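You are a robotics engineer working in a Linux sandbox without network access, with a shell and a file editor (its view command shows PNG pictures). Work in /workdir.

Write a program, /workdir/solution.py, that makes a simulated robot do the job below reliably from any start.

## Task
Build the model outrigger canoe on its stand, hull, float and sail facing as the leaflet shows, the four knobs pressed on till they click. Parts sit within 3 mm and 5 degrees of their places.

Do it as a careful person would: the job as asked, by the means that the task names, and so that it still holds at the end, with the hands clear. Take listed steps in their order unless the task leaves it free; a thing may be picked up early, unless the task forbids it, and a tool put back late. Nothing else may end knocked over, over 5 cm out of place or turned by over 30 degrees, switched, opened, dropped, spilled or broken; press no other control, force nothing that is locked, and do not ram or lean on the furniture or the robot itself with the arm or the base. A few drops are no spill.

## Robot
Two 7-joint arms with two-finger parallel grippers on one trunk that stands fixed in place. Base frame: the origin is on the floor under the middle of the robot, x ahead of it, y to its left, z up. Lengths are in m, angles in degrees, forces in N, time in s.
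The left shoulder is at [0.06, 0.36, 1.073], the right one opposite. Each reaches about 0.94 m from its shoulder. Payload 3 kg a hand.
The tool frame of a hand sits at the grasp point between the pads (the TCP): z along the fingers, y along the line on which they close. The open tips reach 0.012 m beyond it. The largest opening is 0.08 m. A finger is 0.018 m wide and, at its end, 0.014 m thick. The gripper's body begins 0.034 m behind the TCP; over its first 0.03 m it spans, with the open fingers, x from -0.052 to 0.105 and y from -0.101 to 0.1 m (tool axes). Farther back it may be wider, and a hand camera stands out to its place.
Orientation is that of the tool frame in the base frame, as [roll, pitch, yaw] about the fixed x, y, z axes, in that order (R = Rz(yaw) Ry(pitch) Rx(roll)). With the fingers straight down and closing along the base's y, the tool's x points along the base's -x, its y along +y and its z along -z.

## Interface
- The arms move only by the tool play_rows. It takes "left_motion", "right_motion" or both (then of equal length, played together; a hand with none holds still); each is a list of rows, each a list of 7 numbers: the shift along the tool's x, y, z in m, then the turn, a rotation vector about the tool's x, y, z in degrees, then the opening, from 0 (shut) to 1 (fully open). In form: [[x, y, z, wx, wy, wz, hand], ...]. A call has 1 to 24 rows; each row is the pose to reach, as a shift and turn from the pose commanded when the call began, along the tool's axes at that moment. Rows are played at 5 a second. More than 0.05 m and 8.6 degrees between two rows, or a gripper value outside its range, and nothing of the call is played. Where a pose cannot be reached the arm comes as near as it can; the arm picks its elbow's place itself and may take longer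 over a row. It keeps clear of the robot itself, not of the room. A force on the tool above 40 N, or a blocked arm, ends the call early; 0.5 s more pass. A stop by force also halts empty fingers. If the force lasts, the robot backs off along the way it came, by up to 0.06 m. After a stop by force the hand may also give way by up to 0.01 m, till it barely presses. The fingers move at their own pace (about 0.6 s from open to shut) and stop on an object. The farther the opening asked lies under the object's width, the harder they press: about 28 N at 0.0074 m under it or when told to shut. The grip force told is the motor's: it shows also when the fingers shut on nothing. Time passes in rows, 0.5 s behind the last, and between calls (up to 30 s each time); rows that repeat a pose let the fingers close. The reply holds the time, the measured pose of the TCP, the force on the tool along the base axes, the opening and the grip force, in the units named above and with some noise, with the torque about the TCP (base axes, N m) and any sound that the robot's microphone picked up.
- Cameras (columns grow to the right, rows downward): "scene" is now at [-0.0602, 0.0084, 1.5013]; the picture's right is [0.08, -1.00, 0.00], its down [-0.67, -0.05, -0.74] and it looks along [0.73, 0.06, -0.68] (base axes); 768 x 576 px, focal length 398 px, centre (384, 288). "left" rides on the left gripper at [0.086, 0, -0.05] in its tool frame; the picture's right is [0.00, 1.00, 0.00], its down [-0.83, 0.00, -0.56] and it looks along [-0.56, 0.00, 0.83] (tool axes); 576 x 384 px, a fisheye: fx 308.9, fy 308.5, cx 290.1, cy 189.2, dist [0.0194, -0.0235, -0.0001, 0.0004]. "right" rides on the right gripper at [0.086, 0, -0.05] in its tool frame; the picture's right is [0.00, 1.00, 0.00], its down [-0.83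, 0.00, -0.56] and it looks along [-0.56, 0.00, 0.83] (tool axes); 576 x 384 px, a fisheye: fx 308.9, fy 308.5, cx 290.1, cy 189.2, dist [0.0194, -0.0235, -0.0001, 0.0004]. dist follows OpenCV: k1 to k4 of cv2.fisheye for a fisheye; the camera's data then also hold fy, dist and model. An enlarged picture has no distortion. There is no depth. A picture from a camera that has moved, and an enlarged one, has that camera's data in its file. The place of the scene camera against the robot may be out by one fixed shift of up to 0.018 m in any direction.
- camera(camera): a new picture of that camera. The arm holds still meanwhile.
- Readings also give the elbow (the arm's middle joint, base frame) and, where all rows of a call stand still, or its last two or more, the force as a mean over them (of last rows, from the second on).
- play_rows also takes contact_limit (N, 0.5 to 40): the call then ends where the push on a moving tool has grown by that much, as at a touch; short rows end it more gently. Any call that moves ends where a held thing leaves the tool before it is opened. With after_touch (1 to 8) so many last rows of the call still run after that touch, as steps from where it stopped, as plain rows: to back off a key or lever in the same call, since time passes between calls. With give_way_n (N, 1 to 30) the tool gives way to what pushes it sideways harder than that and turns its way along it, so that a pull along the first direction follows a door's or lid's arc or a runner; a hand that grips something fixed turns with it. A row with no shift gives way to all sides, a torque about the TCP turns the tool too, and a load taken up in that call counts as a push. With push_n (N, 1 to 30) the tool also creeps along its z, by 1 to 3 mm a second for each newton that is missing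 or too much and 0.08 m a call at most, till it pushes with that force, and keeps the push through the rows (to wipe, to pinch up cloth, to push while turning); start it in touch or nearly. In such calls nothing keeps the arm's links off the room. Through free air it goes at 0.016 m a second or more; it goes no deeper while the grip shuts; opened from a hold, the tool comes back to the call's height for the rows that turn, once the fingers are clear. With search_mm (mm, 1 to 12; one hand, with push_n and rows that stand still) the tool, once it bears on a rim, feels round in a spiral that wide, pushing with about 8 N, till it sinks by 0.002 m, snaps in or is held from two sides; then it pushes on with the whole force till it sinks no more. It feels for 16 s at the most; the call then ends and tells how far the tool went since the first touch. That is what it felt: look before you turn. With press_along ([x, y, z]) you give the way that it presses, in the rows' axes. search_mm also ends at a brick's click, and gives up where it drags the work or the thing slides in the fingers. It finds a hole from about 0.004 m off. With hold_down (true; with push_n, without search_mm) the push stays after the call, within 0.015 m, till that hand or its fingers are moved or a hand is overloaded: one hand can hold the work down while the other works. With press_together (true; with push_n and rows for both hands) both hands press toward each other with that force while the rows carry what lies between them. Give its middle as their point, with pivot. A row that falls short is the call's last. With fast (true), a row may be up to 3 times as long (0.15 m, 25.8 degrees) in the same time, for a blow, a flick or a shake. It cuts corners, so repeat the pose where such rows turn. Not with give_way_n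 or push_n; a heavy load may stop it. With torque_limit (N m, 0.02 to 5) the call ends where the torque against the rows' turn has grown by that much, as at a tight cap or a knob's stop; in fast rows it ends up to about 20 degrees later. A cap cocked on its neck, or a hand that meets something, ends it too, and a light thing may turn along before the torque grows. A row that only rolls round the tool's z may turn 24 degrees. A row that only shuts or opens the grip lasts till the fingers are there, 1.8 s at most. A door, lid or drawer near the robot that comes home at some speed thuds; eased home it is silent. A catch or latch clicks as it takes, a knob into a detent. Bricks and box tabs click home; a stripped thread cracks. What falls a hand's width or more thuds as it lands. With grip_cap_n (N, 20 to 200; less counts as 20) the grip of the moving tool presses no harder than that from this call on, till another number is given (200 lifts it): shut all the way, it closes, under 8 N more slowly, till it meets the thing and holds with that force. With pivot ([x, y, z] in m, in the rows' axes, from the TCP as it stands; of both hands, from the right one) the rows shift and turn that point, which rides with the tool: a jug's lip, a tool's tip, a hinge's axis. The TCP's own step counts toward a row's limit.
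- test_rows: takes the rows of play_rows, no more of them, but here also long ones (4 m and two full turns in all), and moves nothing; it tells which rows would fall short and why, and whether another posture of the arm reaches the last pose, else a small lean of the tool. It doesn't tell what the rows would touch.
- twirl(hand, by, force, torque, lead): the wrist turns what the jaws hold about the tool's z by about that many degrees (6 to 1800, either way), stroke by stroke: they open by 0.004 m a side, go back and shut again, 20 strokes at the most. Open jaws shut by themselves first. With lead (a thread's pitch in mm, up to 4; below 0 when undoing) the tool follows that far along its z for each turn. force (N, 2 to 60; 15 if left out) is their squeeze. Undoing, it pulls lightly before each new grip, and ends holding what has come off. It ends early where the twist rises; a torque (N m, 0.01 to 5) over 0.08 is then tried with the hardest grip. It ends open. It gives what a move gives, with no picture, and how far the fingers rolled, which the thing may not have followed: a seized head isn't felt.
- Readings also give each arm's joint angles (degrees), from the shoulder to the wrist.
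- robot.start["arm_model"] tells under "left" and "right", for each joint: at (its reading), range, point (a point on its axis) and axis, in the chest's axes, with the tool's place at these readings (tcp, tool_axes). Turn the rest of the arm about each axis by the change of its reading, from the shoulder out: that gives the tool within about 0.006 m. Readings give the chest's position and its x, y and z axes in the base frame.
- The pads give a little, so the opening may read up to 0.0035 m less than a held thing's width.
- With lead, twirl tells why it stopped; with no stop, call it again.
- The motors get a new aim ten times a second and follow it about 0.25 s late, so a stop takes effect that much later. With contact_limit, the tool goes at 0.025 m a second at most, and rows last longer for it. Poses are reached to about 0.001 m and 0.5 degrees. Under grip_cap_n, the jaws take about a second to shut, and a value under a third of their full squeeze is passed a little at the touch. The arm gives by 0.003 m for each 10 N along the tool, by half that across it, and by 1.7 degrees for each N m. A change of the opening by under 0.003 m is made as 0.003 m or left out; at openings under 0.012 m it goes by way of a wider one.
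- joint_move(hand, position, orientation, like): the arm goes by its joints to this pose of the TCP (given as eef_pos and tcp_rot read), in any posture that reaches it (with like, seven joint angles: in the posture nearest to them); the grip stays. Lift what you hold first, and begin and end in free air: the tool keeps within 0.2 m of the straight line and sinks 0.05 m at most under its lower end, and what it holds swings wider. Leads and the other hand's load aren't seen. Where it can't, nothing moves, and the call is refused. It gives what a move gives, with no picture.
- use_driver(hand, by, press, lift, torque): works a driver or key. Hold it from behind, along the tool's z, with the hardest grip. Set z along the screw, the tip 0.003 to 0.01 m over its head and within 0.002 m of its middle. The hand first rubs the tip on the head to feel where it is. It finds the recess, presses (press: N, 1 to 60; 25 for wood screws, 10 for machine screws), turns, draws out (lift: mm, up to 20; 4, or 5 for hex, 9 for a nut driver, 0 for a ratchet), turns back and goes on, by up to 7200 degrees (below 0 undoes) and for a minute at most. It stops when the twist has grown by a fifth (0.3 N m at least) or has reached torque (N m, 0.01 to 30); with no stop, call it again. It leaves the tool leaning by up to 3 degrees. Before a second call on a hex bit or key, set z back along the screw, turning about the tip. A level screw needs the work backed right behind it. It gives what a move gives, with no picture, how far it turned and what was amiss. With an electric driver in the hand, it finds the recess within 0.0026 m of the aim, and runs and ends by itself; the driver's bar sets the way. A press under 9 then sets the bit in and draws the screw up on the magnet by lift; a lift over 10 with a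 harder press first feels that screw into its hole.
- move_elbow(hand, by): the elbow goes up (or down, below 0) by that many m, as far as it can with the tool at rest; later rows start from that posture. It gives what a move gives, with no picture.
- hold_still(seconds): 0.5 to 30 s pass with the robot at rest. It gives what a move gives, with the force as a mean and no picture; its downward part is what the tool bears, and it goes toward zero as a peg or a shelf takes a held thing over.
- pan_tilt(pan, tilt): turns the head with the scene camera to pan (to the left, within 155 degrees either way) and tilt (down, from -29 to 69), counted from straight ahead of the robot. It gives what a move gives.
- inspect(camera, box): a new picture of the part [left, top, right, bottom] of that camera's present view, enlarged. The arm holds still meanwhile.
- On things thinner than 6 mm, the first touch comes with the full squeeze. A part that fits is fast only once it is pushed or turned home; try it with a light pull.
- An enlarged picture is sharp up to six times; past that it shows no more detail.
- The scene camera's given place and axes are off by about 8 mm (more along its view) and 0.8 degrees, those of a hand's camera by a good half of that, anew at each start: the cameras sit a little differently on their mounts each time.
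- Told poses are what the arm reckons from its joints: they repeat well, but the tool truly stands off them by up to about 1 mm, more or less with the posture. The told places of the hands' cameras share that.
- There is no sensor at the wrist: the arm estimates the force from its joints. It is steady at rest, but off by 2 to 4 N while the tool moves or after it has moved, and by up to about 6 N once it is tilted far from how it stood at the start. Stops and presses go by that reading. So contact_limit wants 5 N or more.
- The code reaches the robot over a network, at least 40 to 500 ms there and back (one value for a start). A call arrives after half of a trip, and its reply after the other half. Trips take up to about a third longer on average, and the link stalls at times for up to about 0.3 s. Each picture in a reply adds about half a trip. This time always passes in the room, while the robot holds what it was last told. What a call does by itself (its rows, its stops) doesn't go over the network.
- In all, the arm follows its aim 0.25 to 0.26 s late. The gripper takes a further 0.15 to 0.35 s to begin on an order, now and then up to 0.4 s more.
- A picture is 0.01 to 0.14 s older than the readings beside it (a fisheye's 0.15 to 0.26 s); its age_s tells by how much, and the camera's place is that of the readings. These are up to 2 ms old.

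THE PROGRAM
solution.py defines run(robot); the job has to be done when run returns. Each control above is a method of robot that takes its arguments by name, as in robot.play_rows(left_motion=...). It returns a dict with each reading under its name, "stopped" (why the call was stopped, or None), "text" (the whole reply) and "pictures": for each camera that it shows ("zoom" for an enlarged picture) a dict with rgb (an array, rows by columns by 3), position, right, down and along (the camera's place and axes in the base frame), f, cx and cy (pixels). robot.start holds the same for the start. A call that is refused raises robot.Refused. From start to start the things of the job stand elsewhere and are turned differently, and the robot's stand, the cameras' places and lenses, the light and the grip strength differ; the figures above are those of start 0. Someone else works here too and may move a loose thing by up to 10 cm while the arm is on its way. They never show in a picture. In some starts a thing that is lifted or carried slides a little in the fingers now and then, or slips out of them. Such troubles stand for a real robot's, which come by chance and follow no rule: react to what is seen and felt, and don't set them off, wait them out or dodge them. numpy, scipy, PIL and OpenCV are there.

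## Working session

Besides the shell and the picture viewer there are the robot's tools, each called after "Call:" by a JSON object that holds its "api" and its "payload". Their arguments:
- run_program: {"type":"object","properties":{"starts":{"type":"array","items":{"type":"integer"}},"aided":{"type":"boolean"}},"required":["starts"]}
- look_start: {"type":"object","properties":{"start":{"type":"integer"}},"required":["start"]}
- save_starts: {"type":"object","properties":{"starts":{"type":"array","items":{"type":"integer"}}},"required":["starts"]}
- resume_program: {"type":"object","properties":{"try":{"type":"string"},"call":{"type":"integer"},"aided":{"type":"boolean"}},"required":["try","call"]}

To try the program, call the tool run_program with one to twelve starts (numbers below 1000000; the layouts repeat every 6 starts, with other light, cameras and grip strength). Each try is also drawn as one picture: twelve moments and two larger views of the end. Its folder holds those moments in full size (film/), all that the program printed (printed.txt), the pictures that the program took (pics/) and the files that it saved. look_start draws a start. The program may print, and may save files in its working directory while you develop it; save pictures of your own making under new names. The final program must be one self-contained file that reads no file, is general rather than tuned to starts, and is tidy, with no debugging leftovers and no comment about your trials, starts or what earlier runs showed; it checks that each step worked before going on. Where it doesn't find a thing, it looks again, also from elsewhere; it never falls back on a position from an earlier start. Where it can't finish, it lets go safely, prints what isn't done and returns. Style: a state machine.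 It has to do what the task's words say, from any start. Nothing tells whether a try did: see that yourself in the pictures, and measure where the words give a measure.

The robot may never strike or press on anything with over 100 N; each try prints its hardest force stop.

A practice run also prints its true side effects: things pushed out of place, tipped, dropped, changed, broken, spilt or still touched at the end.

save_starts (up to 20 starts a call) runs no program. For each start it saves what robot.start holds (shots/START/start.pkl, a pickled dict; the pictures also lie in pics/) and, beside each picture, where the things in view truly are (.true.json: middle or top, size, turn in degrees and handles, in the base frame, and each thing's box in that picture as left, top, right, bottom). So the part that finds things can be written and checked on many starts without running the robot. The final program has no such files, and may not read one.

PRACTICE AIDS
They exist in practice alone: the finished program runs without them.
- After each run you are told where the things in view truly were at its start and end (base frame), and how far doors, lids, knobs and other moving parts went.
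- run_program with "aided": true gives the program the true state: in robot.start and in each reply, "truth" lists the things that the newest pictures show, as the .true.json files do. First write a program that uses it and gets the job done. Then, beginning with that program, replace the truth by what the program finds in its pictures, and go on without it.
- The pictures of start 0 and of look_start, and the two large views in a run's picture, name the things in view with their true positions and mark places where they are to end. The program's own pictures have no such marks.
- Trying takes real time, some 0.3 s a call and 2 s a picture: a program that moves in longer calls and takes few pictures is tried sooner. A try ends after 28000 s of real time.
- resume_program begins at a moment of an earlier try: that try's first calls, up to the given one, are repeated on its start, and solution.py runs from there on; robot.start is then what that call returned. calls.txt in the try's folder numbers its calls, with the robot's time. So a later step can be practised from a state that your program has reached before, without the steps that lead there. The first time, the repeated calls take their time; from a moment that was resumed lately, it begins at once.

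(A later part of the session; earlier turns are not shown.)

```bash
cd /workdir && cat src/60_room.py
```

```text
# -------------------------------------------- the leaflet, the room and plans

@dataclass(eq=False)
class Step:
    """A part's place on its base, and how far it slides into that place."""
    name: str
    kind: str
    base: str
    place: tuple
    depth: float

    @property
    def joint(self):
        """The point of the part that has to meet its place first."""
        return np.array([-26 * MM * (self.kind == 'cover'), 0, 0])

    def goal(self, bases, twist=0.0):
        x, y, z, yaw = self.place
        pose = bases[self.base] @ flat(x * MM, y * MM, z * MM, yaw)
        if self.kind == 'boom':
            near, far = (carry(bases[kind], np.array([x, 0, z]) * MM) for kind in ('float', 'hull'))
            along = unit(far - near)
            across = unit(np.cross(pose[:3, 2], along))
            pose = frame((near + far) / 2, np.c_[along, across, np.cross(along, across)])
        return pose @ flat(0, 0, 0, twist)


ENDS = (('bow', 1), ('stern', -1))
STEPS = [Step('hull', 'hull', 'stand', (0, HULL_Y, CRADLE, 0), 6 * MM),
         Step('float', 'float', 'stand', (0, FLOAT_Y, CRADLE, 0), 6 * MM),
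         *(Step(f'{end} cover', 'cover', 'hull', (side * (PEG_X + 26), 0, DECK, 90 - 90 * side), 11 * MM)
           for end, side in ENDS),
         *(Step(f'{end} seat', 'seat', 'hull', (side * SEAT_X, 0, DECK - 10.5, 0), 10.5 * MM) for end, side in ENDS),
         *(Step(f'{end} boom', 'boom', 'hull', (side * PIN_X, -48, DECK, 90), 18 * MM) for end, side in ENDS),
         *(Step(f'{end} knob of the {base}', 'knob', base, (side * PIN_X, 0, DECK + 10, 0), 8 * MM)
           for base in ('hull', 'float') for end, side in ENDS),
         Step('sail', 'sail', 'hull', (STEP_X, 0, DECK - 25, 0), 25 * MM)]
KIT = dict(stand=1, hull=1, leaflet=1, holder=1, sail=1, float=1, cover=2, seat=2, boom=2, knob=4)
TWISTS = dict(seat=(0, 180), boom=(0, 180), knob=range(0, 360, 30))

# Where the tool point goes in a part's frame (mm), the tool's yaw there, the width it grips and how poor that is.
GRIPS = dict(
    stand=[((0, FLOAT_Y, 31), yaw, 33, 0) for yaw in (0, 180)],
    hull=[((x, 0, 38), yaw, 48, abs(x) / 10) for x in (0, -15, 15) for yaw in (0, 180)],
    float=[((x, 0, 21.5), yaw, 24, abs(x) / 30) for x in (0, -15, 15, 28, -78, -88) for yaw in (0, 180)],
    cover=[((40, 0, 34), 0, 8, 0), ((40, 0, 34), 180, 8, 4), ((-39, 0, 13.5), 0, 41, 3), ((-39, 0, 13.5), 180, 41, 3)],
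    seat=[((0, 0, 24), yaw, 48, 0) for yaw in (0, 180)] + [((0, 0, 20), yaw, 22, 2) for yaw in (90, 270)],
    boom=[((x, 0, 13.5), yaw, 14, abs(x) / 25) for x in range(-60, 61, 12) for yaw in (0, 180)],
    knob=[((0, 0, 13.5), yaw, 16, 0) for yaw in range(0, 360, 30)],
    sail=[((0, 0, 212), yaw, 12, 0) for yaw in range(0, 360, 30)])
TILTS = (0, 8, -8, 16, -16, 24, -24, 32, 40)

# Where a part that lies anyhow can be pinched (mm), the line on which the fingers close, the width and how poor that is.
X, Y, Z = np.eye(3)
PINCHES = dict(
    hull=[((x, 0, 39), Y, 48, abs(x) / 15) for x in (0, -15, 15, -30, 30)] + [((0, 0, 23), Z, 45.5, 0)]
    + [((side * x, 0, 55), X, width, 2) for x, width in ((PIN_X, 6), (PEG_X, 20)) for side in (-1, 1)],
    float=[((x, 0, 19), Y, 24, abs(x) / 40) for x in (0, -25, 25, -78, 78)]
    + [((x, 0, 19), turn('x', roll) @ Y, 23, 2) for x in (-78, 78) for roll in range(20, 180, 20)]
    + [((x, 0, z), X, width, cost) for x in (-PIN_X, PIN_X) for z, width, cost in ((42, 12, 0), (47, 12, 1), (58, 6, 3))],
    cover=[((40, 0, 32), Y, 8, 0), ((-39, 0, 6), Y, 41, 0), ((40, 0, 32), turn('y', 15) @ X, 13.5, 1),
           ((-42, 0, 6), Z, 11.4, 1), ((-4, -11, 6), Z, 11.4, 1), ((-4, 11, 6), Z, 11.4, 1)],
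    seat=[((0, 0, 14.5), Y, 48, 0), ((0, 0, 9), Z, 18.3, 0)] + [((0, y, 14.5), X, 22, 0) for y in (0, -15, 15)],
    boom=[((x, 0, 5), line, width, abs(x) / 40) for x in range(-60, 61, 20) for line, width in ((Y, 14), (Z, 9.7))],
    knob=[((0, 0, 6), turn('z', yaw) @ X, 16, 0) for yaw in range(0, 180, 15)] + [((0, 0, 7.5), Z, 15, 1)],
    sail=[((0, 0, 40), turn('z', yaw) @ X, 12, 0) for yaw in range(0, 180, 20)])
LEANS = np.array([frame(rotation=Rotation.from_rotvec((x, y, 0), degrees=True).as_matrix())
                  for x, y in itertools.product(range(-180, 181, 10), repeat=2) if np.hypot(x, y) <= 180])


def spare_to_grip(kind):
    return (20 if kind == 'sail' else 12) * MM


def spare_to_release(kind):
    return (20 if kind == 'sail' else 7) * MM


def grip_in_part(point, yaw, tilt):
    """A tilted tool keeps the fingertips' lowest corner as high as an upright one does."""
    pose = tool_pose(np.array(point) * MM, yaw, tilt)
    rise = 12 * (np.cos(tilt * DEG) - 1) + 9 * abs(np.sin(tilt * DEG))
    return shifted(pose, np.r_[-6 * pose[:2, 2], rise] * MM)


def grips_on(thing):
    """The grips on a thing, by number: (tool pose in the thing's frame, width, how poor it is)."""
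    if not thing.astray:
        return {number: (grip_in_part(point, yaw, tilt), width * MM, cost + abs(tilt) / 10)
                for number, ((point, yaw, width, cost), tilt) in enumerate(itertools.product(GRIPS[thing.kind], TILTS))}
    grips, up, floor = {}, thing.pose[2, :3], thing.corners[:, 2].min() + 0.5 * MM
    ways = itertools.product(PINCHES[thing.kind], (-1, 1), range(0, 360, 8), (0, 3 * MM, 6 * MM))
    for number, ((point, line, width, cost), side, tilt, rise) in enumerate(ways):
        across = unit(np.cross(line, (1, 2, 3)))
        along = across * np.cos(tilt * DEG) + np.cross(line, across) * np.sin(tilt * DEG)
        if abs(line @ up) > 0.5 or along @ up > -0.6:
            continue
        grip = frame((point - 4 * along) * MM, np.c_[np.cross(side * line, along), side * line, along])
        rise += max(0, floor - gripper_bottom((thing.pose @ grip)[None], width * MM + spare_to_grip(thing.kind))[0])
        if rise < 10 * MM and -rise * along @ up < 7 * MM:
            grip = shifted(grip, rise * up)
            cost += 4 * abs(line @ up) + (1 + along @ up) + rise / (6 * MM)
            if thing.kind != 'sail':
                cost += ways_down(thing, inverse(grip), width * MM)[0][0]
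            grips[number] = grip, width * MM, cost
    return grips


def ways_down(thing, in_tool, width):
    """(cost, pose over the origin) to let a load go in: the more upright and the less it falls, the better.

    The sail can't stand by itself, so it is laid down.
    """
    poses = LEANS[LEANS[:, 2, :3] @ in_tool[2, :3] < -0.17].copy()
    gripper = gripper_bottom(poses @ inverse(in_tool), width + spare_to_release(thing.kind)) - 0.3 * MM
    part = lowest(poses, thing.shape.extremes)
    poses[:, 2, 3] = -np.minimum(part, gripper)
    lean = np.arccos(poses[:, 2, 2].clip(-1, 1)) / DEG
    costs = np.abs(lean - 90 * (thing.kind == 'sail')) / 10 + (part + poses[:, 2, 3]) / (5 * MM)
    return [(costs[index], poses[index]) for index in np.argsort(costs)[:8]]


def gripper_bottom(poses, opening):
    """Per tool pose: the height of the gripper's lowest point, less the room to leave there."""
    boxes = gripper_boxes(opening)
    return ((corners_of(boxes) @ poses[:, 2, :3].T).min(1) - boxes[:, 6:]).min(0) + poses[:, 2, 3]


def corners_of(boxes):
    return np.stack([boxes[:, index] for index in itertools.product((0, 3), (1, 4), (2, 5))], 1)


def gripper_boxes(opening):
    """Rows of (low corner, high corner, room to leave) in the tool frame."""
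    gap = opening / MM / 2
    boxes = [(-25, -102, -46, 25, 102, -34, 3), (-32, -102, -100, 32, 102, -45, 3), (-53, -19, -90, -25, 19, -43, 3),
             (68, -17, -80, 106, 17, -39, 3), (25, -17, -100, 70, 17, -52, 3), (-48, -48, -160, 48, 48, -100, 5)]
    for side in (-1, 1):
        for x, near, far, low, high, room in ((9, 0, 14.5, -6, 12, 0.7), (10.5, 8, 22, -15, -6, 1), (12, 3, 27, -34, -15, 2)):
            y = sorted((side * (gap + near), side * (gap + far)))
            boxes.append((-x, y[0], low, x, y[1], high, room))
    return np.array(boxes) * MM


@dataclass(eq=False)
class Thing:
    """A thing is built in once it has a step; it is astray when it doesn't stand upright on the table."""
    kind: str
    pose: np.ndarray
    step: Step = None
    astray: bool = False

    @property
    def shape(self):
        return SHAPES[self.kind]

    @property
    def middle(self):
        return carry(self.pose, self.shape.middle)

    @property
    def corners(self):
        return carry(self.pose, self.shape.corners)

    @property
    def cloud(self):
        return carry(self.pose, self.shape.cloud)


def cloud_of(things):
    return np.concatenate([np.zeros((0, 3))] + [thing.cloud for thing in things])


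def canoe(stand, steps):
    """The stand at this pose with what these steps build on it."""
    bases = dict(stand=stand)
    for step in STEPS[:2]:
        bases[step.kind] = step.goal(bases)
    return [Thing('stand', stand)] + [Thing(step.kind, step.goal(bases), step) for step in steps]


@dataclass
class Load:
    thing: Thing
    in_tool: np.ndarray
    width: float
    pinched: bool

    def is_gone(self, width):
        return width < 2 * MM or width < 0.6 * self.width


@dataclass
class Plan:
    """Which hand takes a thing how, and which of the offered goals it serves."""
    hand: Hand
    grip: np.ndarray
    width: float
    goal: int
    cost: float
    choice: tuple


class Room:
    """The table with the things on it, and the room that they leave for the arms."""

    def __init__(self):
        self.things = []
        self.height, self.front, self.right, self.left = 0.74, None, -np.inf, None

    def all(self, kind):
        return [thing for thing in self.things if thing.kind == kind]

    def the(self, kind):
        if not self.all(kind):
            raise Lost(f'the {kind} is not in sight')
        return self.all(kind)[0]

    def missing(self):
        return [kind for kind, count in KIT.items() if len(self.all(kind)) < count]

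    def forget(self, thing):
        """A loose thing that isn't where it was has to be found anew."""
        if thing in self.things and thing not in self.built():
            self.things.remove(thing)

    def to_do(self):
        return [step for step in STEPS if all(thing.step is not step for thing in self.things)]

    def others(self, *things):
        return [thing for thing in self.things if thing not in things]

    def built(self):
        return [thing for thing in self.things if thing.step or thing.kind == 'stand']

    def loose(self):
        """The parts that are still to be fitted."""
        return [thing for thing in self.others(*self.built()) if thing.kind in GRIPS]

    def scene(self, *but):
        return [(thing.shape, thing.pose) for thing in self.others(*but)]

    def settle(self, thing):
        """A thing that seems to lie about on the table top lies right on it."""
        gap = thing.corners[:, 2].min() - self.height
        if gap < 3.5 * MM:
            thing.pose = raised(thing.pose, -gap)
            if lean_of(thing.pose) < 3 and thing.kind != 'sail':
                thing.pose, thing.astray = level(thing.pose, self.height), False

    def shift(self, thing, pose):
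        """Give a thing a new pose; what is built on it goes along."""
        change = pose @ inverse(thing.pose)
        for other in self.others(thing):
            if other.step and (other.step.base == thing.kind or thing.kind == 'stand'):
                other.pose = change @ other.pose
        thing.pose = pose

    def riders(self):
        """The stand and all that would slide along with it."""
        back = inverse(self.the('stand').pose)
        return self.built() + [thing for thing in self.loose()
                               if np.all(np.abs(carry(back, thing.middle)[:2]) < SHAPES['stand'].high[:2])]

    def slid(self, place, *but):
        """The riders as they would stand with the stand at this place."""
        change = place @ inverse(self.the('stand').pose)
        return [Thing(thing.kind, change @ thing.pose) for thing in self.riders() if thing not in but]

    def can_slide(self, place):
        """Whether the stand gets to this place without running into anything."""
        stand, points = self.the('stand').pose, cKDTree(np.r_[cloud_of(self.others(*self.riders())), [(9, 9, 9)]])
        gaps = [points.query(cloud_of(self.slid(between(stand, place, share))), distance_upper_bound=0.02)[0].min()
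                for share in np.linspace(0, 1, 2 + int(apart(stand, place)[0] / 0.012))]
        return min(gaps) > min(gaps[0] - MM, 7 * MM)

    def is_clear(self, thing, *but):
        """Whether the thing has room where it is."""
        return cKDTree(thing.cloud).query(cloud_of(self.others(*but)), distance_upper_bound=0.03)[0].min() > 0.012

    def room_for(self, poses, boxes, points):
        """Per pose: the distance of these boxes from the table, the wall and the points, less the room to leave."""
        corners, rooms = corners_of(boxes), []
        for pose in poses:
            placed = carry(pose, corners)
            low, high = placed.min((0, 1)) - 0.02, placed.max((0, 1)) + 0.02
            local = carry(inverse(pose), points[np.all((points > low) & (points < high), 1)])[:, None]
            gaps = np.maximum(np.maximum(boxes[:, :3] - local, local - boxes[:, 3:6]), 0)
            distance = np.minimum(np.sqrt(np.einsum('pbi,pbi->pb', gaps, gaps).min(0, initial=0.02 ** 2)),
                                  np.minimum(placed[..., 2].min(1) - self.height, low[1] - self.right))
            rooms.append(distance - boxes[:, 6])
        return np.array(rooms)

    def arm_fits(self, hand, poses, points):
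        joints, reached = hand.arm.solve(np.array(poses))
        balls = hand.arm.balls(joints)
        bottom = balls[..., 2].min() - BALL
        if not reached.all() or bottom < self.height:
            return False
        tall = cKDTree(np.r_[points[points[:, 2] > bottom], [(9, 9, 9)]])
        return tall.query(balls, distance_upper_bound=0.1)[0].min() > BALL

    def approach(self, hand, pose, opening, points, height):
        """What it costs to come straight down on this pose; None where the arm can't."""
        poses = [raised(pose, rise) for rise in np.linspace(0, height, 4)]
        room = self.room_for(poses, gripper_boxes(opening), points)
        if room.min() < 0 or not self.arm_fits(hand, poses, points):
            return None
        return 2 * max(0, 1 - room[:, :6].min() / (8 * MM))

    def plan(self, hands, thing, goals, depth=0.0, around=None, around_goal=None, keep=None):
        """The best way to take a thing to one of the goals (None: just to take it); keep is a plan to prefer."""
        around = self.others(thing) if around is None else around
        here, there = cloud_of(around + [thing]), cloud_of(around if around_goal is None else around_goal)
        grips, options = grips_on(thing), []
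        numbers, tools = np.array(list(grips)), np.array([grip[0] for grip in grips.values()])
        for hand in hands if grips else []:
            picks, can_pick = hand.arm.solve(thing.pose @ tools)
            usable = np.flatnonzero(can_pick)
            for number, goal in enumerate(goals if len(usable) else []):
                places, can_place = hand.arm.solve((thing.pose if goal is None else goal) @ tools[usable])
                strain = (np.abs(picks[usable, 6]) + np.abs(places[:, 6])) / 4 + (places[:, 3] < 45 * DEG)
                for index, extra in zip(numbers[usable[can_place]], strain[can_place]):
                    kept = keep is not None and keep.choice == (hand.side, index, number)
                    options.append((grips[index][2] + extra - 20 * kept, hand, index, number))
        best, taking = None, {}
        for cost, hand, index, number in sorted(options, key=lambda option: option[0]):
            if best and cost >= best.cost:
                break
            grip, width, _ = grips[index]
            if (hand, index) not in taking:
                opening = width + spare_to_grip(thing.kind)
                taking[hand, index] = self.approach(hand, thing.pose @ grip, opening, here, 0.045)
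            extras = [taking[hand, index]]
            if extras[0] is not None and goals[number] is not None:
                opening = width + spare_to_release(thing.kind)
                extras.append(self.approach(hand, goals[number] @ grip, opening, there, depth + 0.03))
            if None not in extras and (best is None or cost + sum(extras) < best.cost):
                best = Plan(hand, grip, width, number, cost + sum(extras), (hand.side, index, number))
        return best

    def free_places(self, thing, around, rest=np.eye(4)):
        """Poses for a thing on the bare table: roomy, within easy reach and near by; the best first."""
        points = cloud_of(around)
        low, tall = (cKDTree(np.r_[points[points[:, 2] > self.height + z, :2], [(9, 9)]]) for z in (-1, 0.045))
        grid = itertools.product(np.arange(self.front + 0.05, 0.8, 0.025),
                                 np.arange(self.right + 0.14, self.left - 0.1, 0.025), range(0, 360, 45))
        poses = np.array([flat(x, y, self.height, yaw) for x, y, yaw in grid]) @ rest
        marks = carry_each(poses, thing.shape.cloud[::max(1, len(thing.shape.cloud) // 60)])[..., :2]
        gap, headroom = (tree.query(marks, distance_upper_bound=cap)[0].min(1).clip(0, cap)
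                         for tree, cap in ((low, 0.045), (tall, 0.11)))
        scores = gap + 0.3 * headroom - 0.1 * np.linalg.norm(poses[:, :2, 3] - thing.pose[:2, 3], axis=1)
        scores -= 0.1 * np.abs(poses[:, 0, 3] - 0.66) + 0.005 * np.abs(poses[:, 0, 0] * poses[:, 1, 0])
        inside = np.all((marks > (self.front + 0.02, self.right + 0.06)) & (marks < (1, self.left - 0.04)), (1, 2))
        usable = np.flatnonzero((gap > 0.015) & inside)
        return poses[usable[np.argsort(-scores[usable])]]

    def places_for_load(self, hand, places):
        """Those of the places to which the hand can take its load, one by one."""
        thing, in_tool = hand.load.thing, hand.load.in_tool
        points, opening = cloud_of(self.others(thing)), hand.width + spare_to_release(thing.kind)
        for place in places[hand.arm.solve(places @ inverse(in_tool))[1]][:250] if len(places) else []:
            if self.approach(hand, raised(place, MM) @ inverse(in_tool), opening, points, 0.04) is not None:
                yield place

    def lookouts(self, hand, point, radius):
        """Tool poses from which the hand's camera sees a point closely from several sides."""
        points, poses = cloud_of(self.things), []
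        for yaw in np.array([-120, -40, 40, 120]) + hand.arm.bearing(frame(point)) / DEG:
            options = (tool_pose(point, yaw, tilt) @ frame((-0.03, 0, -back - 0.6 * radius))
                       for back in (0.08, 0.13, 0.2) for tilt in (-10, 10, -30, 30))
            poses += itertools.islice((pose for pose in options if self.approach(hand, pose, FULL_OPENING, points, 0.02) == 0), 1)
        return poses

    def cruising_height(self, hand):
        """The tool passes over the loose parts even where they have been moved; a load stays as low as that allows."""
        if not hand.load:
            return self.height + 0.14
        thing = hand.load.thing
        tops = [other.corners[:, 2].max() for other in self.loose() if other is not thing and other.kind != 'sail']
        return max(tops, default=self.height) + 0.012 + hand.pose[2, 3] - thing.corners[:, 2].min()

    def route(self, hand, target):
        """Waypoints to the target: up, across where there is room, and down; None if there is no such way."""
        load, boxes = hand.load, gripper_boxes(max(hand.width, hand.opening))
        points, height = cloud_of(self.others(load and load.thing)), self.cruising_height(hand)

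        def free(way, margin):
            poses = way[:1] + [pose for a, b in zip(way, way[1:]) for pose in hand.arm.line(a, b, 0.02)]
            if self.room_for(poses, boxes, points).min() < margin:
                return False
            if load and margin > 0:
                box = np.r_[load.thing.shape.low, load.thing.shape.high, 0][None]
                if self.room_for(np.array(poses) @ load.in_tool, box, points).min() < margin:
                    return False
            return self.arm_fits(hand, poses[1:], points)

        def exits(end):
            ways = []
            for rise in (0, 0.02, 0.04, 0.065, 0.095, 0.14, 0.2, 0.27):
                top = raised(end, rise)
                if rise and not free([raised(end, 0.01), top], -2 * MM):
                    break
                backs = [shifted(top, (-pull, 0, pull / 2)) for pull in (0.08, 0.2) if top[0, 3] - pull > 0.4]
                ways += [way for way in [[top, top]] + [[top, back] for back in backs] if free(way, 0.008)]
            return ways

        def cost(way):
            places = np.array([pose[:3, 3] for pose in [hand.pose] + way])
            low = np.maximum(0, height - places[2:4, 2]).sum()
            return np.linalg.norm(np.diff(places, axis=0), axis=1).sum() + 15 * low * apart(way[1], way[2])[0]

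        ways = [out + back[::-1] + [target] for out, back in itertools.product(exits(hand.pose), exits(target))]
        ways.sort(key=cost)
        return next((way for margin in (0.015, 0.008) for way in ways if free(way[1:3], margin)), None)
```

```bash
cd /workdir && cat src/70_sight.py
```

```text
# ------------------------------------------------------------ finding things

ROUGH = dict(stand=(5, 2), hull=(5, 2), float=(6, 2), leaflet=(12, 3), sail=(4, 4))
FACES = [frame(rotation=turn(axis, degrees))
         for axis, degrees in (('x', 0), ('x', 90), ('x', -90), ('x', 180), ('y', 90), ('y', -90))]


def sight(view, thing, spread, scene):
    return locate(view, thing.shape, thing.pose, spread, scene)


def convincing(fit):
    return fit.quality > 0.5 and fit.colour > 0.15 and fit.quality + fit.colour / 2 > 0.9


def rank(fit):
    return fit.merit + 0.5 * fit.colour + 0.1 * np.log(fit.points + 1)


def on_table(kind, mm=None, degrees=None, sag=0.05):
    """How far a thing that stands on the table may be off after a rough look."""
    mm, degrees = ROUGH.get(kind, (4, 5)) if mm is None else (mm, degrees)
    lean, sag = (1.5, 1) if kind == 'sail' else (0.03, sag)
    return spread_of([mm, mm, sag], [lean, lean, degrees])


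def anyhow(thing, mm):
    """How far a thing that lies anyhow may be off: it rolls most easily about its long axis."""
    shape, axes = thing.shape, thing.pose[:3, :3]
    variance = shape.cloud.var(0)
    degrees = np.minimum(mm * MM / np.sqrt(variance.sum() - variance) / DEG, 12)
    return spread_of(mm, degrees, axes, -axes @ shape.cloud.mean(0))


def leeway(thing, closely=False):
    if thing.astray:
        return anyhow(thing, 0.7 if closely else 1.5)
    return on_table(thing.kind, 1, 1, sag=0.7) if closely else on_table(thing.kind)


class Poll:
    """What the colours in some views say on the pose of one more thing of a kind, upright or tumbled."""

    def __init__(self, room, views, kind, tumbled):
        self.room, self.views, self.kind, self.tumbled = room, views, kind, tumbled
        self.shape, self.random = SHAPES[kind], np.random.default_rng(0)
        self.body, self.taken = self.shape.paint[0][1], cKDTree(np.r_[cloud_of(room.things), [(9, 9, 9)]])
        self.votes = [[self._votes(view, colour) for colour, _ in self.shape.paint] for view in views]

    def _votes(self, view, colour):
        """Known things have no say; where a thing may lie on them, only those of a like colour have none."""
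        known = view.silhouette(self.room.scene(), ALIKE[colour] if self.tumbled else COLOURS)
        fringe = 3 + 2 * int(1.5 * MM * view.scale(view.onto_height(view.centre, self.room.height)[0]))
        blind = cv2.dilate(known | view.silhouette(view.covers), np.ones((fringe, fringe)))
        return colour_votes(view, colour, blind > 0)

    def on_top(self, points, margin=0.0):
        """Which points lie over the table top, in front of the leaflet or beside it."""
        room, (x, y) = self.room, points.T[:2]
        over = (x > room.front - margin) & (x < 1.1 + margin) & (y > room.right - margin) & (y < room.left + margin)
        for leaflet in room.all('leaflet'):
            local = carry(inverse(leaflet.pose), points)
            over &= (local[:, 1] < margin - 0.1) | (np.abs(local[:, 0]) > 0.22)
        return over

    def possible(self, poses):
        """Which poses lie on the table and clear of known things. The leaflet and the stand face the robot."""
        room, middles = self.room, carry_each(poses, self.shape.middle[None])[:, 0]
        facing = (poses[:, 0, 1] > 0.6) | (self.kind not in ('leaflet', 'stand'))
        if self.kind == 'leaflet':
            return facing & self.on_top(middles, 0.02)
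        x, _, z = carry_each(poses, self.shape.extremes[::1 + len(self.shape.extremes) // 24]).T
        clear = self.taken.query(middles, distance_upper_bound=0.02)[0] > (4 if self.tumbled else 12) * MM
        return (facing & clear & self.on_top(middles) & (x.max(0) < 1.12)
                & (x.min(0) > room.front - 0.04 - 0.06 * self.tumbled) & (z.min(0) > room.height - 3 * MM))

    def scores(self, poses):
        """The mean vote on each pose."""
        votes = [vote[view.at(view.project(carry_each(poses, points)))]
                 for view, votes in zip(self.views, self.votes) for (_, points), vote in zip(self.shape.paint, votes)]
        return np.concatenate(votes, 1).mean(1)

    def shaken(self, poses, size):
        """The poses moved at random, so that their points move by about this size."""
        variance, free = self.body.var(0), self.tumbled
        shifts, turns = self.random.normal(size=(2, len(poses), 3))
        turns *= np.minimum(size / np.sqrt(variance.sum() - variance), 0.35)
        turns = np.einsum('nij,nj->ni', poses[:, :3, :3], turns) * (free, free, 1)
        shaken = poses.copy()
        shaken[:, :3, :3] = Rotation.from_rotvec(turns).as_matrix() @ poses[:, :3, :3]
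        shaken[:, :3, 3] += size * shifts * (1, 1, free) + (poses - shaken)[:, :3, :3] @ self.body.mean(0)
        return shaken

    def trials(self, face, count):
        """Poses on this face that put some point of the shape on a pixel of its colour."""
        random, height, batches = self.random, self.room.height, [np.zeros((0, 4, 4))]
        for view, votes in zip(self.views, self.votes):
            seeds = np.argwhere(votes[0] > 0)[:, ::-1]
            seeds = seeds[self.on_top(view.onto_height(seeds, height), 0.6 if self.kind == 'leaflet' else 0.03)]
            if len(seeds) < 12:
                continue
            poses = np.tile(face, (count, 1, 1))
            poses[:, :3] = Rotation.from_rotvec(np.outer(random.uniform(0, 2 * np.pi, count), UP)).as_matrix() @ face[:3]
            poses = self.shaken(poses, 6 * MM * self.tumbled)
            rise = 0.065 * self.tumbled * random.random(count) ** 3
            poses[:, 2, 3] += height + rise - lowest(poses, self.shape.extremes)
            points = np.einsum('nij,nj->ni', poses[:, :3, :3], random.choice(self.body, count)) + poses[:, :3, 3]
            poses[:, :2, 3] += (view.onto_height(random.choice(seeds, count), points[:, 2:]) - points)[:, :2]
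            batches.append(poses)
        return np.concatenate(batches)

    def spot(self, face, count):
        """The best few (score, pose) on about this face, by ever finer random trials."""
        poses, radius = self.trials(face, 11000 // len(self.views)), self.shape.radius
        sizes = np.geomspace(0.12 * radius, 0.5 * MM, 8) if self.tumbled else np.array([0.12, 0.06, 0.03]) * radius
        for size in [*sizes, 0]:
            poses = poses[self.possible(poses)]
            scores, best = self.scores(poses), []
            marks, left = carry_each(poses, self.body[:8]).reshape(-1, 24), scores.copy()
            while len(best) < (count if not size else 8 if self.tumbled else 24) and left.max(initial=0) > 0:
                best.append(left.argmax())
                left[np.abs(marks - marks[best[-1]]).mean(1) < 0.08 * radius] = 0
            if not size or not best:
                return list(zip(scores[best], poses[best]))
            poses = np.r_[poses[best], self.shaken(np.repeat(poses[best], 2400 // len(best), 0), size)]

    def spots(self, count=3):
        """Rough poses on all the faces on which the thing may rest, the best first."""
        faces = [face for face in FACES if np.ptp(self.shape.corners @ face[2, :3]) < 0.1] if self.tumbled else FACES[:1]
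        spots = [spot for face in faces for spot in self.spot(face, count)]
        return [pose for _, pose in sorted(spots, key=lambda spot: -spot[0])]


def search(room, view, kind):
    """The best match in the view for one more upright thing of this kind, or None."""
    if kind == 'sail':
        poses = [holder.pose @ flat(0, 0, 7.5 * MM, yaw) for holder in room.all('holder') for yaw in (0, 90, 180, 270)]
    else:
        poses = Poll(room, [view], kind, tumbled=False).spots()
    if kind == 'hull':
        poses += [pose @ flat(0, 0, 0, 180) for pose in poses]
    spread = on_table(kind) if kind == 'sail' else on_table(kind, 3 + 30 * SHAPES[kind].radius, 5)
    fits = [sight(view, Thing(kind, pose), spread, room.scene()) for pose in poses]
    fits = [fit for fit in fits if convincing(fit) or (kind == 'leaflet' and fit.colour > 0.4)]
    return max(fits, key=rank, default=None)


def take_stock(room, views, kinds):
    """Add to the room those missing things of these kinds that the views show upright."""
    for kind in kinds:
        while kind in room.missing():
            fits = [fit for fit in (search(room, view, kind) for view in views) if fit]
            if not fits:
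                break
            room.things.append(Thing(kind, max(fits, key=rank).pose))


def confirm(room, views):
    """Follow the stand if it has been moved, and forget the things that the views show to be gone."""
    stand = room.the('stand')
    for mm, degrees in ((5, 2), (15, 5), (45, 12)):
        fit = max((sight(view, stand, on_table('stand', mm, degrees), room.scene(stand)) for view in views), key=rank)
        if convincing(fit):
            if apart(fit.pose, stand.pose)[0] > 4 * MM:
                room.shift(stand, fit.pose)
            break
    for thing in room.others(*room.built(), *room.all('leaflet')):
        scene, points = room.scene(thing), carry(thing.pose, thing.shape.paint[0][1])
        clear = [view for view in views if np.mean(view.inside(view.project(points)) & ~view.hidden(points, scene)) > 0.6]
        if clear and not any(convincing(sight(view, thing, leeway(thing), scene)) for view in clear):
            room.things.remove(thing)


def leads(room, views, kind):
    """A few points at which the views suggest a missing part."""
    fits = sorted(filter(None, (search(room, view, kind) for view in views)), key=rank, reverse=True)
    poses = [fit.pose for fit in fits] + Poll(room, views, kind, tumbled=True).spots()
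    points = []
    for point in (carry(pose, SHAPES[kind].middle) for pose in poses):
        if all(np.linalg.norm((point - other)[:2]) > 0.03 + SHAPES[kind].radius / 2 for other in points):
            points.append(point)
    return points[:2]


def recognise(room, views, kind):
    """The part of this kind that close views from several sides show, however it lies; or None."""
    shape, scene, fits = SHAPES[kind], room.scene(), []
    for tumbled in (False, True)[kind == 'sail':]:
        for pose in Poll(room, views, kind, tumbled).spots(2):
            for _ in range(2):
                spread = anyhow(Thing(kind, pose), 2) if tumbled else on_table(kind)
                fit = refine([(view, shape) for view in views], pose, pose, spread, scene)
                pose = fit.pose
            fit.colour = np.mean([colour_match(view, shape, pose, scene) for view in views])
            fits.append((fit.merit + 0.03 * (not tumbled), fit))
    merit, fit = max(fits, key=lambda pair: pair[0], default=(0, None))
    if merit < 0.62:
        return None
    if kind == 'boom' and fit.pose[2, 2] < 0:
        fit.pose = fit.pose @ frame(2 * shape.middle, turn('x', 180))
    thing = Thing(kind, fit.pose, astray=True)
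    room.settle(thing)
    return thing


def measure_table(room, views):
    """The edges of the table top. The wall stands at its right edge."""
    points = []
    for view in views:
        top = (view.colours['table'] & (view.silhouette(view.covers) == 0)).astype(np.uint8)
        count, labels = cv2.connectedComponents(cv2.morphologyEx(top, cv2.MORPH_OPEN, np.ones((9, 9))))
        patches = [np.argwhere(labels == label)[::5, ::-1] for label in range(1, count)]
        patches = [view.onto_height(patch, room.height) for patch in patches if len(patch) > 1000]
        points += [patch for patch in patches if 0.55 < np.median(patch[:, 0]) < 1.0]
    if not points:
        raise Lost('the table is not in sight')
    points = np.concatenate(points)
    points = points[points[:, 0] < 1.0]
    strips = [[points[np.rint(points[:, axis] / 0.02) == number, 1 - axis] for number in numbers]
              for axis, numbers in ((1, range(-20, 28)), (0, range(29, 45)))]
    along, across = (np.array([(strip.min(), strip.max()) for strip in group if len(strip)]) for group in strips)
    room.front, (room.right, room.left) = np.percentile(along[:, 0], 60), np.median(across, 0)
```

```bash
cd /workdir && sed -n 1,330p src/80_job.py
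```

```text
# --------------------------------------------------------- the state machine

REST = dict(left=(0.45, 0.55, 1.05), right=(0.42, -0.36, 1.05))
OVERVIEWS = [dict(left=(0.55, 0.29, 1.12), right=(0.53, -0.16, 1.13)),
             dict(left=(0.66, 0.42, 1.1), right=(0.62, -0.02, 1.12)),
             dict(left=(0.62, 0.12, 1.1), right=(0.6, -0.34, 1.12))]
HALVES = dict(left=(-0.12, 0.62), right=(-0.52, 0.25))
HOVER, ENTRY = 2.5 * MM, 4 * MM
TIGHT = ('cover', 'seat', 'sail')
PROBES = [(0, 0), (0, 0), (-1, 0), (1, 0), (0, 1), (0, -1), (-2, 0), (2, 0)]
LEAD = dict(hull=0.6 * MM, float=0.6 * MM, knob=0.4 * MM)
PRESS_LIMIT = 35
PATIENCE, TROUBLE, DETOUR = 40, 3, 1


def say(*words):
    print(*words, flush=True)


class Skills:
    """Moving and looking, as the states need them."""

    def __init__(self, robot):
        readings = dict(robot.start)
        self.hands = {side: Hand(robot, side, readings) for side in ('left', 'right')}
        self.room = Room()

    def other(self, hand):
        return self.hands['left' if hand.side == 'right' else 'right']

    def free_hands(self):
        return [hand for hand in self.hands.values() if not hand.load]

    def go(self, hand, target):
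        way = self.room.route(hand, target)
        if way is None:
            raise Trouble(f'there is no free way for the {hand.side} hand')
        hand.move(*way, stride=0.02 if hand.load else 0.04, roomy=True)

    def rest(self, hand):
        if not hand.load and apart(hand.pose, tool_pose(REST[hand.side]))[0] > 0.02:
            self.go(hand, tool_pose(REST[hand.side]))

    def travel(self, hand, target):
        self.rest(self.other(hand))
        self.go(hand, target)

    def grasp(self, thing, make_plan):
        """Look at the thing from close by and grip it; the plan is checked anew for the pose that is seen."""
        plan = make_plan(None)
        for _ in range(3):
            if plan is None:
                break
            hand = plan.hand
            hand.opening = plan.width + spare_to_grip(thing.kind)
            self.travel(hand, raised(thing.pose @ plan.grip, 0.045))
            self.find(hand.look(thing.corners, 0.15), thing, leeway(thing))
            if thing.astray:
                self.room.settle(thing)
            former, plan = plan, make_plan(plan)
            if plan and plan.choice == former.choice:
                self.close_in(thing, plan)
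                return plan
        raise Trouble(f'no grip on the {thing.kind} holds up at a closer look')

    def close_in(self, thing, plan):
        """Grip the thing where the hand's camera sees it, which takes out the arm's own error."""
        hand = plan.hand
        hand.move(raised(thing.pose @ plan.grip, 0.025))
        pose = self.see(hand.look(thing.corners, 0.12), thing, leeway(thing, closely=True))
        hand.move(raised(pose @ plan.grip, 0.012), stride=0.012)
        hand.move(pose @ plan.grip, stride=0.006)
        seen = inverse(hand.pose) @ pose
        hand.grip(0)
        if not max(plan.width - 6 * MM, 2.5 * MM) < hand.width < plan.width + (6 if thing.astray else 2) * MM:
            self.room.forget(thing)
            raise Lost(f'the fingers shut on {hand.width / MM:.0f} mm, not on the {thing.kind}')
        in_tool = inverse(plan.grip)
        in_tool[[0, 2], 3] = seen[[0, 2], 3]
        hand.load = Load(thing, in_tool, hand.width, thing.astray)

    def lift(self, hand):
        """Draw the load up, the sail along its mast, and see how it hangs in the fingers."""
        thing = hand.load.thing
        upright_sail = thing.kind == 'sail' and not thing.astray
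        hand.move(shifted(hand.pose, thing.pose[:3, 2] * 0.04 if upright_sail else UP * 0.02), stride=0.008)
        self.find_load(hand.look(thing.corners, 0.2), hand)

    def release(self, hand, kind, way_out):
        hand.load = None
        hand.grip(hand.width + MM + spare_to_release(kind))
        hand.move(shifted(hand.pose, way_out), stride=0.01)

    def set_down(self, hand, places):
        """Lower the load on the first of the places that the hand can serve, and let go."""
        room, thing, back = self.room, hand.load.thing, inverse(hand.load.in_tool)
        places = (place for batch in places for place in itertools.islice(room.places_for_load(hand, batch), 6))
        place = next((place for place in places if room.route(hand, raised(place, 0.02) @ back)), None)
        if place is None:
            raise Trouble(f'there is no free place for the {thing.kind}')
        self.travel(hand, raised(place, 0.02) @ back)
        with suppress(Lost):
            self.find_load(hand.look(thing.corners, 0.2), hand)
        hand.move(raised(place, 0.008) @ inverse(hand.load.in_tool), stride=0.006)
        hand.touch_down(thing.pose[2, 3] - place[2, 3])
        self.release(hand, thing.kind, UP * 0.04)
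        thing.pose = place

    def overview(self, places):
        """A wide view of its half of the table from each hand."""
        views = []
        for side, hand in self.hands.items():
            hand.opening = 0.0
            self.travel(hand, tool_pose(places[side], tilt=-18))
            hand.grip(0)
            views.append(hand.look([(x, y, self.room.height) for x in (0.5, 1.0) for y in HALVES[side]], 0))
        return views

    def examine(self, kind, point):
        """Look at a point closely from several sides; a part of this kind that lies there joins the room."""
        room, radius, views = self.room, SHAPES[kind].radius, []
        hand, poses = max(((hand, room.lookouts(hand, point, radius)) for hand in self.free_hands()),
                          key=lambda pair: len(pair[1]) - np.linalg.norm(pair[0].pose[:3, 3] - point))
        around = point + np.array(list(itertools.product((-1, 1), (-1, 1), (0,)))) * (0.03 + 0.8 * radius)
        for pose in poses:
            hand.opening = FULL_OPENING
            self.travel(hand, pose)
            views.append(hand.look(around, 0.0, detail=2.5))
        thing = recognise(room, views, kind) if len(views) > 1 else None
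        room.things += [thing] if thing else []
        return thing

    def see(self, view, thing, spread):
        """A thing's pose in the view; it has to be about where it is expected."""
        room = self.room
        fit = sight(view, thing, spread, room.scene(thing))
        if fit.merit < (0.4 if thing in room.built() else 0.58):
            room.forget(thing)
            raise Lost(f'the {thing.kind} is not where it was')
        return fit.pose

    def find(self, view, thing, spread):
        """Update a thing's pose from the view. The stand and what lies in its cradles are expected level."""
        room = self.room
        if thing.kind == 'stand' or (thing.step and thing.step.base == 'stand'):
            room.shift(thing, level(thing.pose, room.height + CRADLE * MM * (thing.kind != 'stand')))
        room.shift(thing, self.see(view, thing, spread))

    def find_load(self, view, hand):
        """Update how the load lies in the fingers: it slides along the pads and swings between them."""
        thing, axes = hand.load.thing, hand.pose[:3, :3]
        lever, scene = thing.pose[:3, 3] - hand.pose[:3, 3], self.room.scene(thing)
        fit = sight(view, thing, spread_of((1, 0.4, 1), (0.6, 1.5, 1), axes, lever), scene)
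        for enough, mm, degrees in ((0.8, (5, 0.7, 7), (2, 10, 3)), (0.6, (5, 1.5, 7), (8, 20, 8))):
            if min(fit.quality, fit.proof) < enough:
                slid = sight(view, thing, spread_of(mm, degrees, axes, lever), scene)
                fit = slid if slid.merit > fit.merit + 0.05 else fit
        self.accept_load(fit, hand)

    def accept_load(self, fit, hand):
        if fit.merit < 0.62:
            raise Lost(f'the {hand.load.thing.kind} is not seen in the fingers')
        hand.load.thing.pose, hand.load.in_tool = fit.pose, inverse(hand.pose) @ fit.pose


class Planner(Skills):
    """What to take next, where to put what is in the way, and where to slide the stand."""

    def __init__(self, robot):
        super().__init__(robot)
        self.step = self.stand_home = self.work_place = None

    def stand_is_away(self):
        return apart(self.room.the('stand').pose, self.work_place)[0] > 0.02

    def track(self):
        """The stand all along its way to the work place, and the whole canoe there."""
        stand = self.room.the('stand').pose
        if not self.stand_is_away():
            return canoe(stand, STEPS)
        way = [Thing('stand', between(stand, self.work_place, share)) for share in (0, 0.3, 0.6)]
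        return way + canoe(self.work_place, STEPS)

    def plan_step(self, thing, step, without=(), keep=None):
        """A plan for the step with this thing, among the things as they will stand when its turn comes."""
        room, earlier, away = self.room, STEPS[:STEPS.index(step)], self.stand_is_away()
        if thing.astray:
            return None
        built = room.built()
        if away or step is not self.step:
            built = canoe(self.work_place if away else room.the('stand').pose, earlier)
        gone = {other.kind for other in earlier + [step]} if step is not self.step else ()
        rest = [other for other in room.others(thing, *room.built(), *without) if other.kind not in gone]
        bases = {other.kind: other.pose for other in built}
        goals = [step.goal(bases, twist) for twist in TWISTS.get(step.kind, (0,))]
        if step.kind == 'hull' and away:
            return room.plan([self.hands['right']], thing, goals, step.depth, room.built() + rest, built + rest, keep)
        return room.plan(self.free_hands(), thing, goals, step.depth, built + rest, keep=keep)

    def next_step_for(self, thing):
        return next(step for step in self.room.to_do() if step.kind == thing.kind)

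    def in_the_way(self, thing):
        """Whether the stand would run into the thing, or the canoe would shut it in."""
        gap = cKDTree(cloud_of(self.track())).query(thing.cloud, distance_upper_bound=0.15)[0].min()
        return gap < 0.012 or (gap < 0.15 and self.plan_step(thing, self.next_step_for(thing)) is None)

    def free_places(self, thing, rest=np.eye(4)):
        return self.room.free_places(thing, self.room.others(thing) + self.track(), rest)

    def spare_places(self, thing):
        """A free place to which the thing can be taken, and from which it can be fitted; or none."""
        room, hands = self.room, self.free_hands()
        if room.plan(hands, thing, [None]) is None:
            return []
        if thing.astray:
            return [None]
        places = (place for place in self.free_places(thing)[:60] if room.plan(hands, thing, [place])
                  and self.plan_step(Thing(thing.kind, place), self.next_step_for(thing), [thing]))
        return list(itertools.islice(places, 1))

    def places_to_let_go(self, hand):
        """Batches of poses for the load, from the most upright that the grip allows on."""
        room, thing = self.room, hand.load.thing
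        for _, rest in ways_down(thing, hand.load.in_tool, hand.width):
            yield self.free_places(thing, rest)
            yield room.free_places(thing, room.others(thing), rest)

    def neighbours(self, thing):
        """The loose parts that keep the hands off this one."""
        room, hands = self.room, self.free_hands()
        near = [other for other in room.loose() if other is not thing and other.kind != 'sail'
                and np.linalg.norm(other.middle - thing.middle) < 0.13 + other.shape.radius + thing.shape.radius]
        return near if room.plan(hands, thing, [None], around=room.others(thing, *near)) else []

    def handle(self):
        """The stand is slid by the float, or by its cradle while that is empty."""
        return next((thing for thing in self.room.built() if thing.kind == 'float'), self.room.the('stand'))

    def plan_slide(self, place, keep=None):
        room, handle = self.room, self.handle()
        goal = place @ inverse(room.the('stand').pose) @ handle.pose
        around = room.slid(place, handle) + room.others(*room.riders())
        return room.plan(self.free_hands(), handle, [goal], around_goal=around, keep=keep)

    def stand_places(self, thing):
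        """A place near by to which the stand can be slid, so that the thing is no longer shut in; or none."""
        room = self.room
        shifts = sorted(itertools.product((0, -0.015, 0.03, 0.06), (0, -0.04, 0.04, -0.08, 0.08), [0]), key=np.linalg.norm)
        for place in (shifted(room.the('stand').pose, shift) for shift in shifts[1:] if thing not in room.riders()):
            around = room.slid(place) + room.others(thing, *room.riders())
            if room.can_slide(place) and room.plan(self.free_hands(), thing, [None], around=around):
                if self.plan_slide(place):
                    return [place]
        return []


class Job(Planner):
    """Each state is a method that returns the next state."""

    def __init__(self, robot):
        super().__init__(robot)
        self.hand = self.thing = self.place = None
        self.twist = self.attempt = 0
        self.patience, self.unsure, self.doubts = PATIENCE, False, []

    def run(self):
        state = self.calibrate
        while state:
            try:
                state = state() if self.patience > 0 else self.give_up()
            except (Trouble, ValueError) as trouble:
                say('Trouble:', trouble)
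                self.patience -= TROUBLE
                state = self.recover

    # ---- the joint that is being made

    def goal(self):
        return self.step.goal({thing.kind: thing.pose for thing in self.room.built()}, self.twist)

    def miss(self):
        """How far the load's joint is off its place, along the axes of the room."""
        return carry(self.thing.pose, self.step.joint) - carry(self.goal(), self.step.joint)

    def look_at_joint(self, mm, lean=0.25):
        """Update the poses of the load and of its base from one picture."""
        hand, step = self.hand, self.step
        around = np.array(list(itertools.product((-1, 1), repeat=3))) * (0.09, 0.09, 0)
        joint = carry(self.goal(), step.joint)
        if step.kind == 'sail':
            return self.look_at_foot(joint + UP * step.depth, mm)
        view = hand.look(np.r_[self.thing.corners, joint + around])
        self.find_load(view, hand)
        for kind in {'boom': ('hull', 'float'), 'hull': ()}.get(step.kind, (step.base,)):
            give = 0.15 if kind == 'stand' else lean
            self.find(view, self.room.the(kind), spread_of([mm, mm, 0.3 + give], [give, give, mm / 2]))

    def look_at_foot(self, hole, mm):
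        """The mast's foot hangs far below the camera, so it takes a much enlarged picture."""
        hand, sail, hull = self.hand, self.thing, self.room.the('hull')
        former = sail.pose
        self.find_load(hand.look(sail.corners), hand)
        view = hand.look([hole, sail.pose[:3, 3]], 0.16, detail=5)
        self.find(view, hull, on_table('hull', mm, 0.2))
        spread = spread_of(0.2, (0.3, 0.3, 0.7), lever=sail.pose[:3, 3] - hand.pose[:3, 3])
        new, old = (sight(view, Thing('foot', pose), spread, self.room.scene(sail)) for pose in (sail.pose, former))
        self.accept_load(old if old.merit > new.merit + 0.05 else new, hand)

    def in_place(self, thing):
        distance, angle = apart(thing.pose, self.goal())
        return distance < 3.5 * MM and (lean_of(thing.pose) if thing.kind == 'knob' else angle) < 3.5

    # ---- states: finding things

    def calibrate(self):
        for side, hand in self.hands.items():
            for places in OVERVIEWS:
                if hand.trust < 0.65:
                    hand.move(tool_pose(places[side]), stride=0.04, roomy=True)
                    hand.calibrate()
        return self.survey

    def survey(self):
        """Find the table and all that stands on it, from further places where something is missing."""
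        room = self.room
        for places in OVERVIEWS:
            views = self.overview(places)
            if room.front is None:
                for hand, view in zip(self.hands.values(), views):
```

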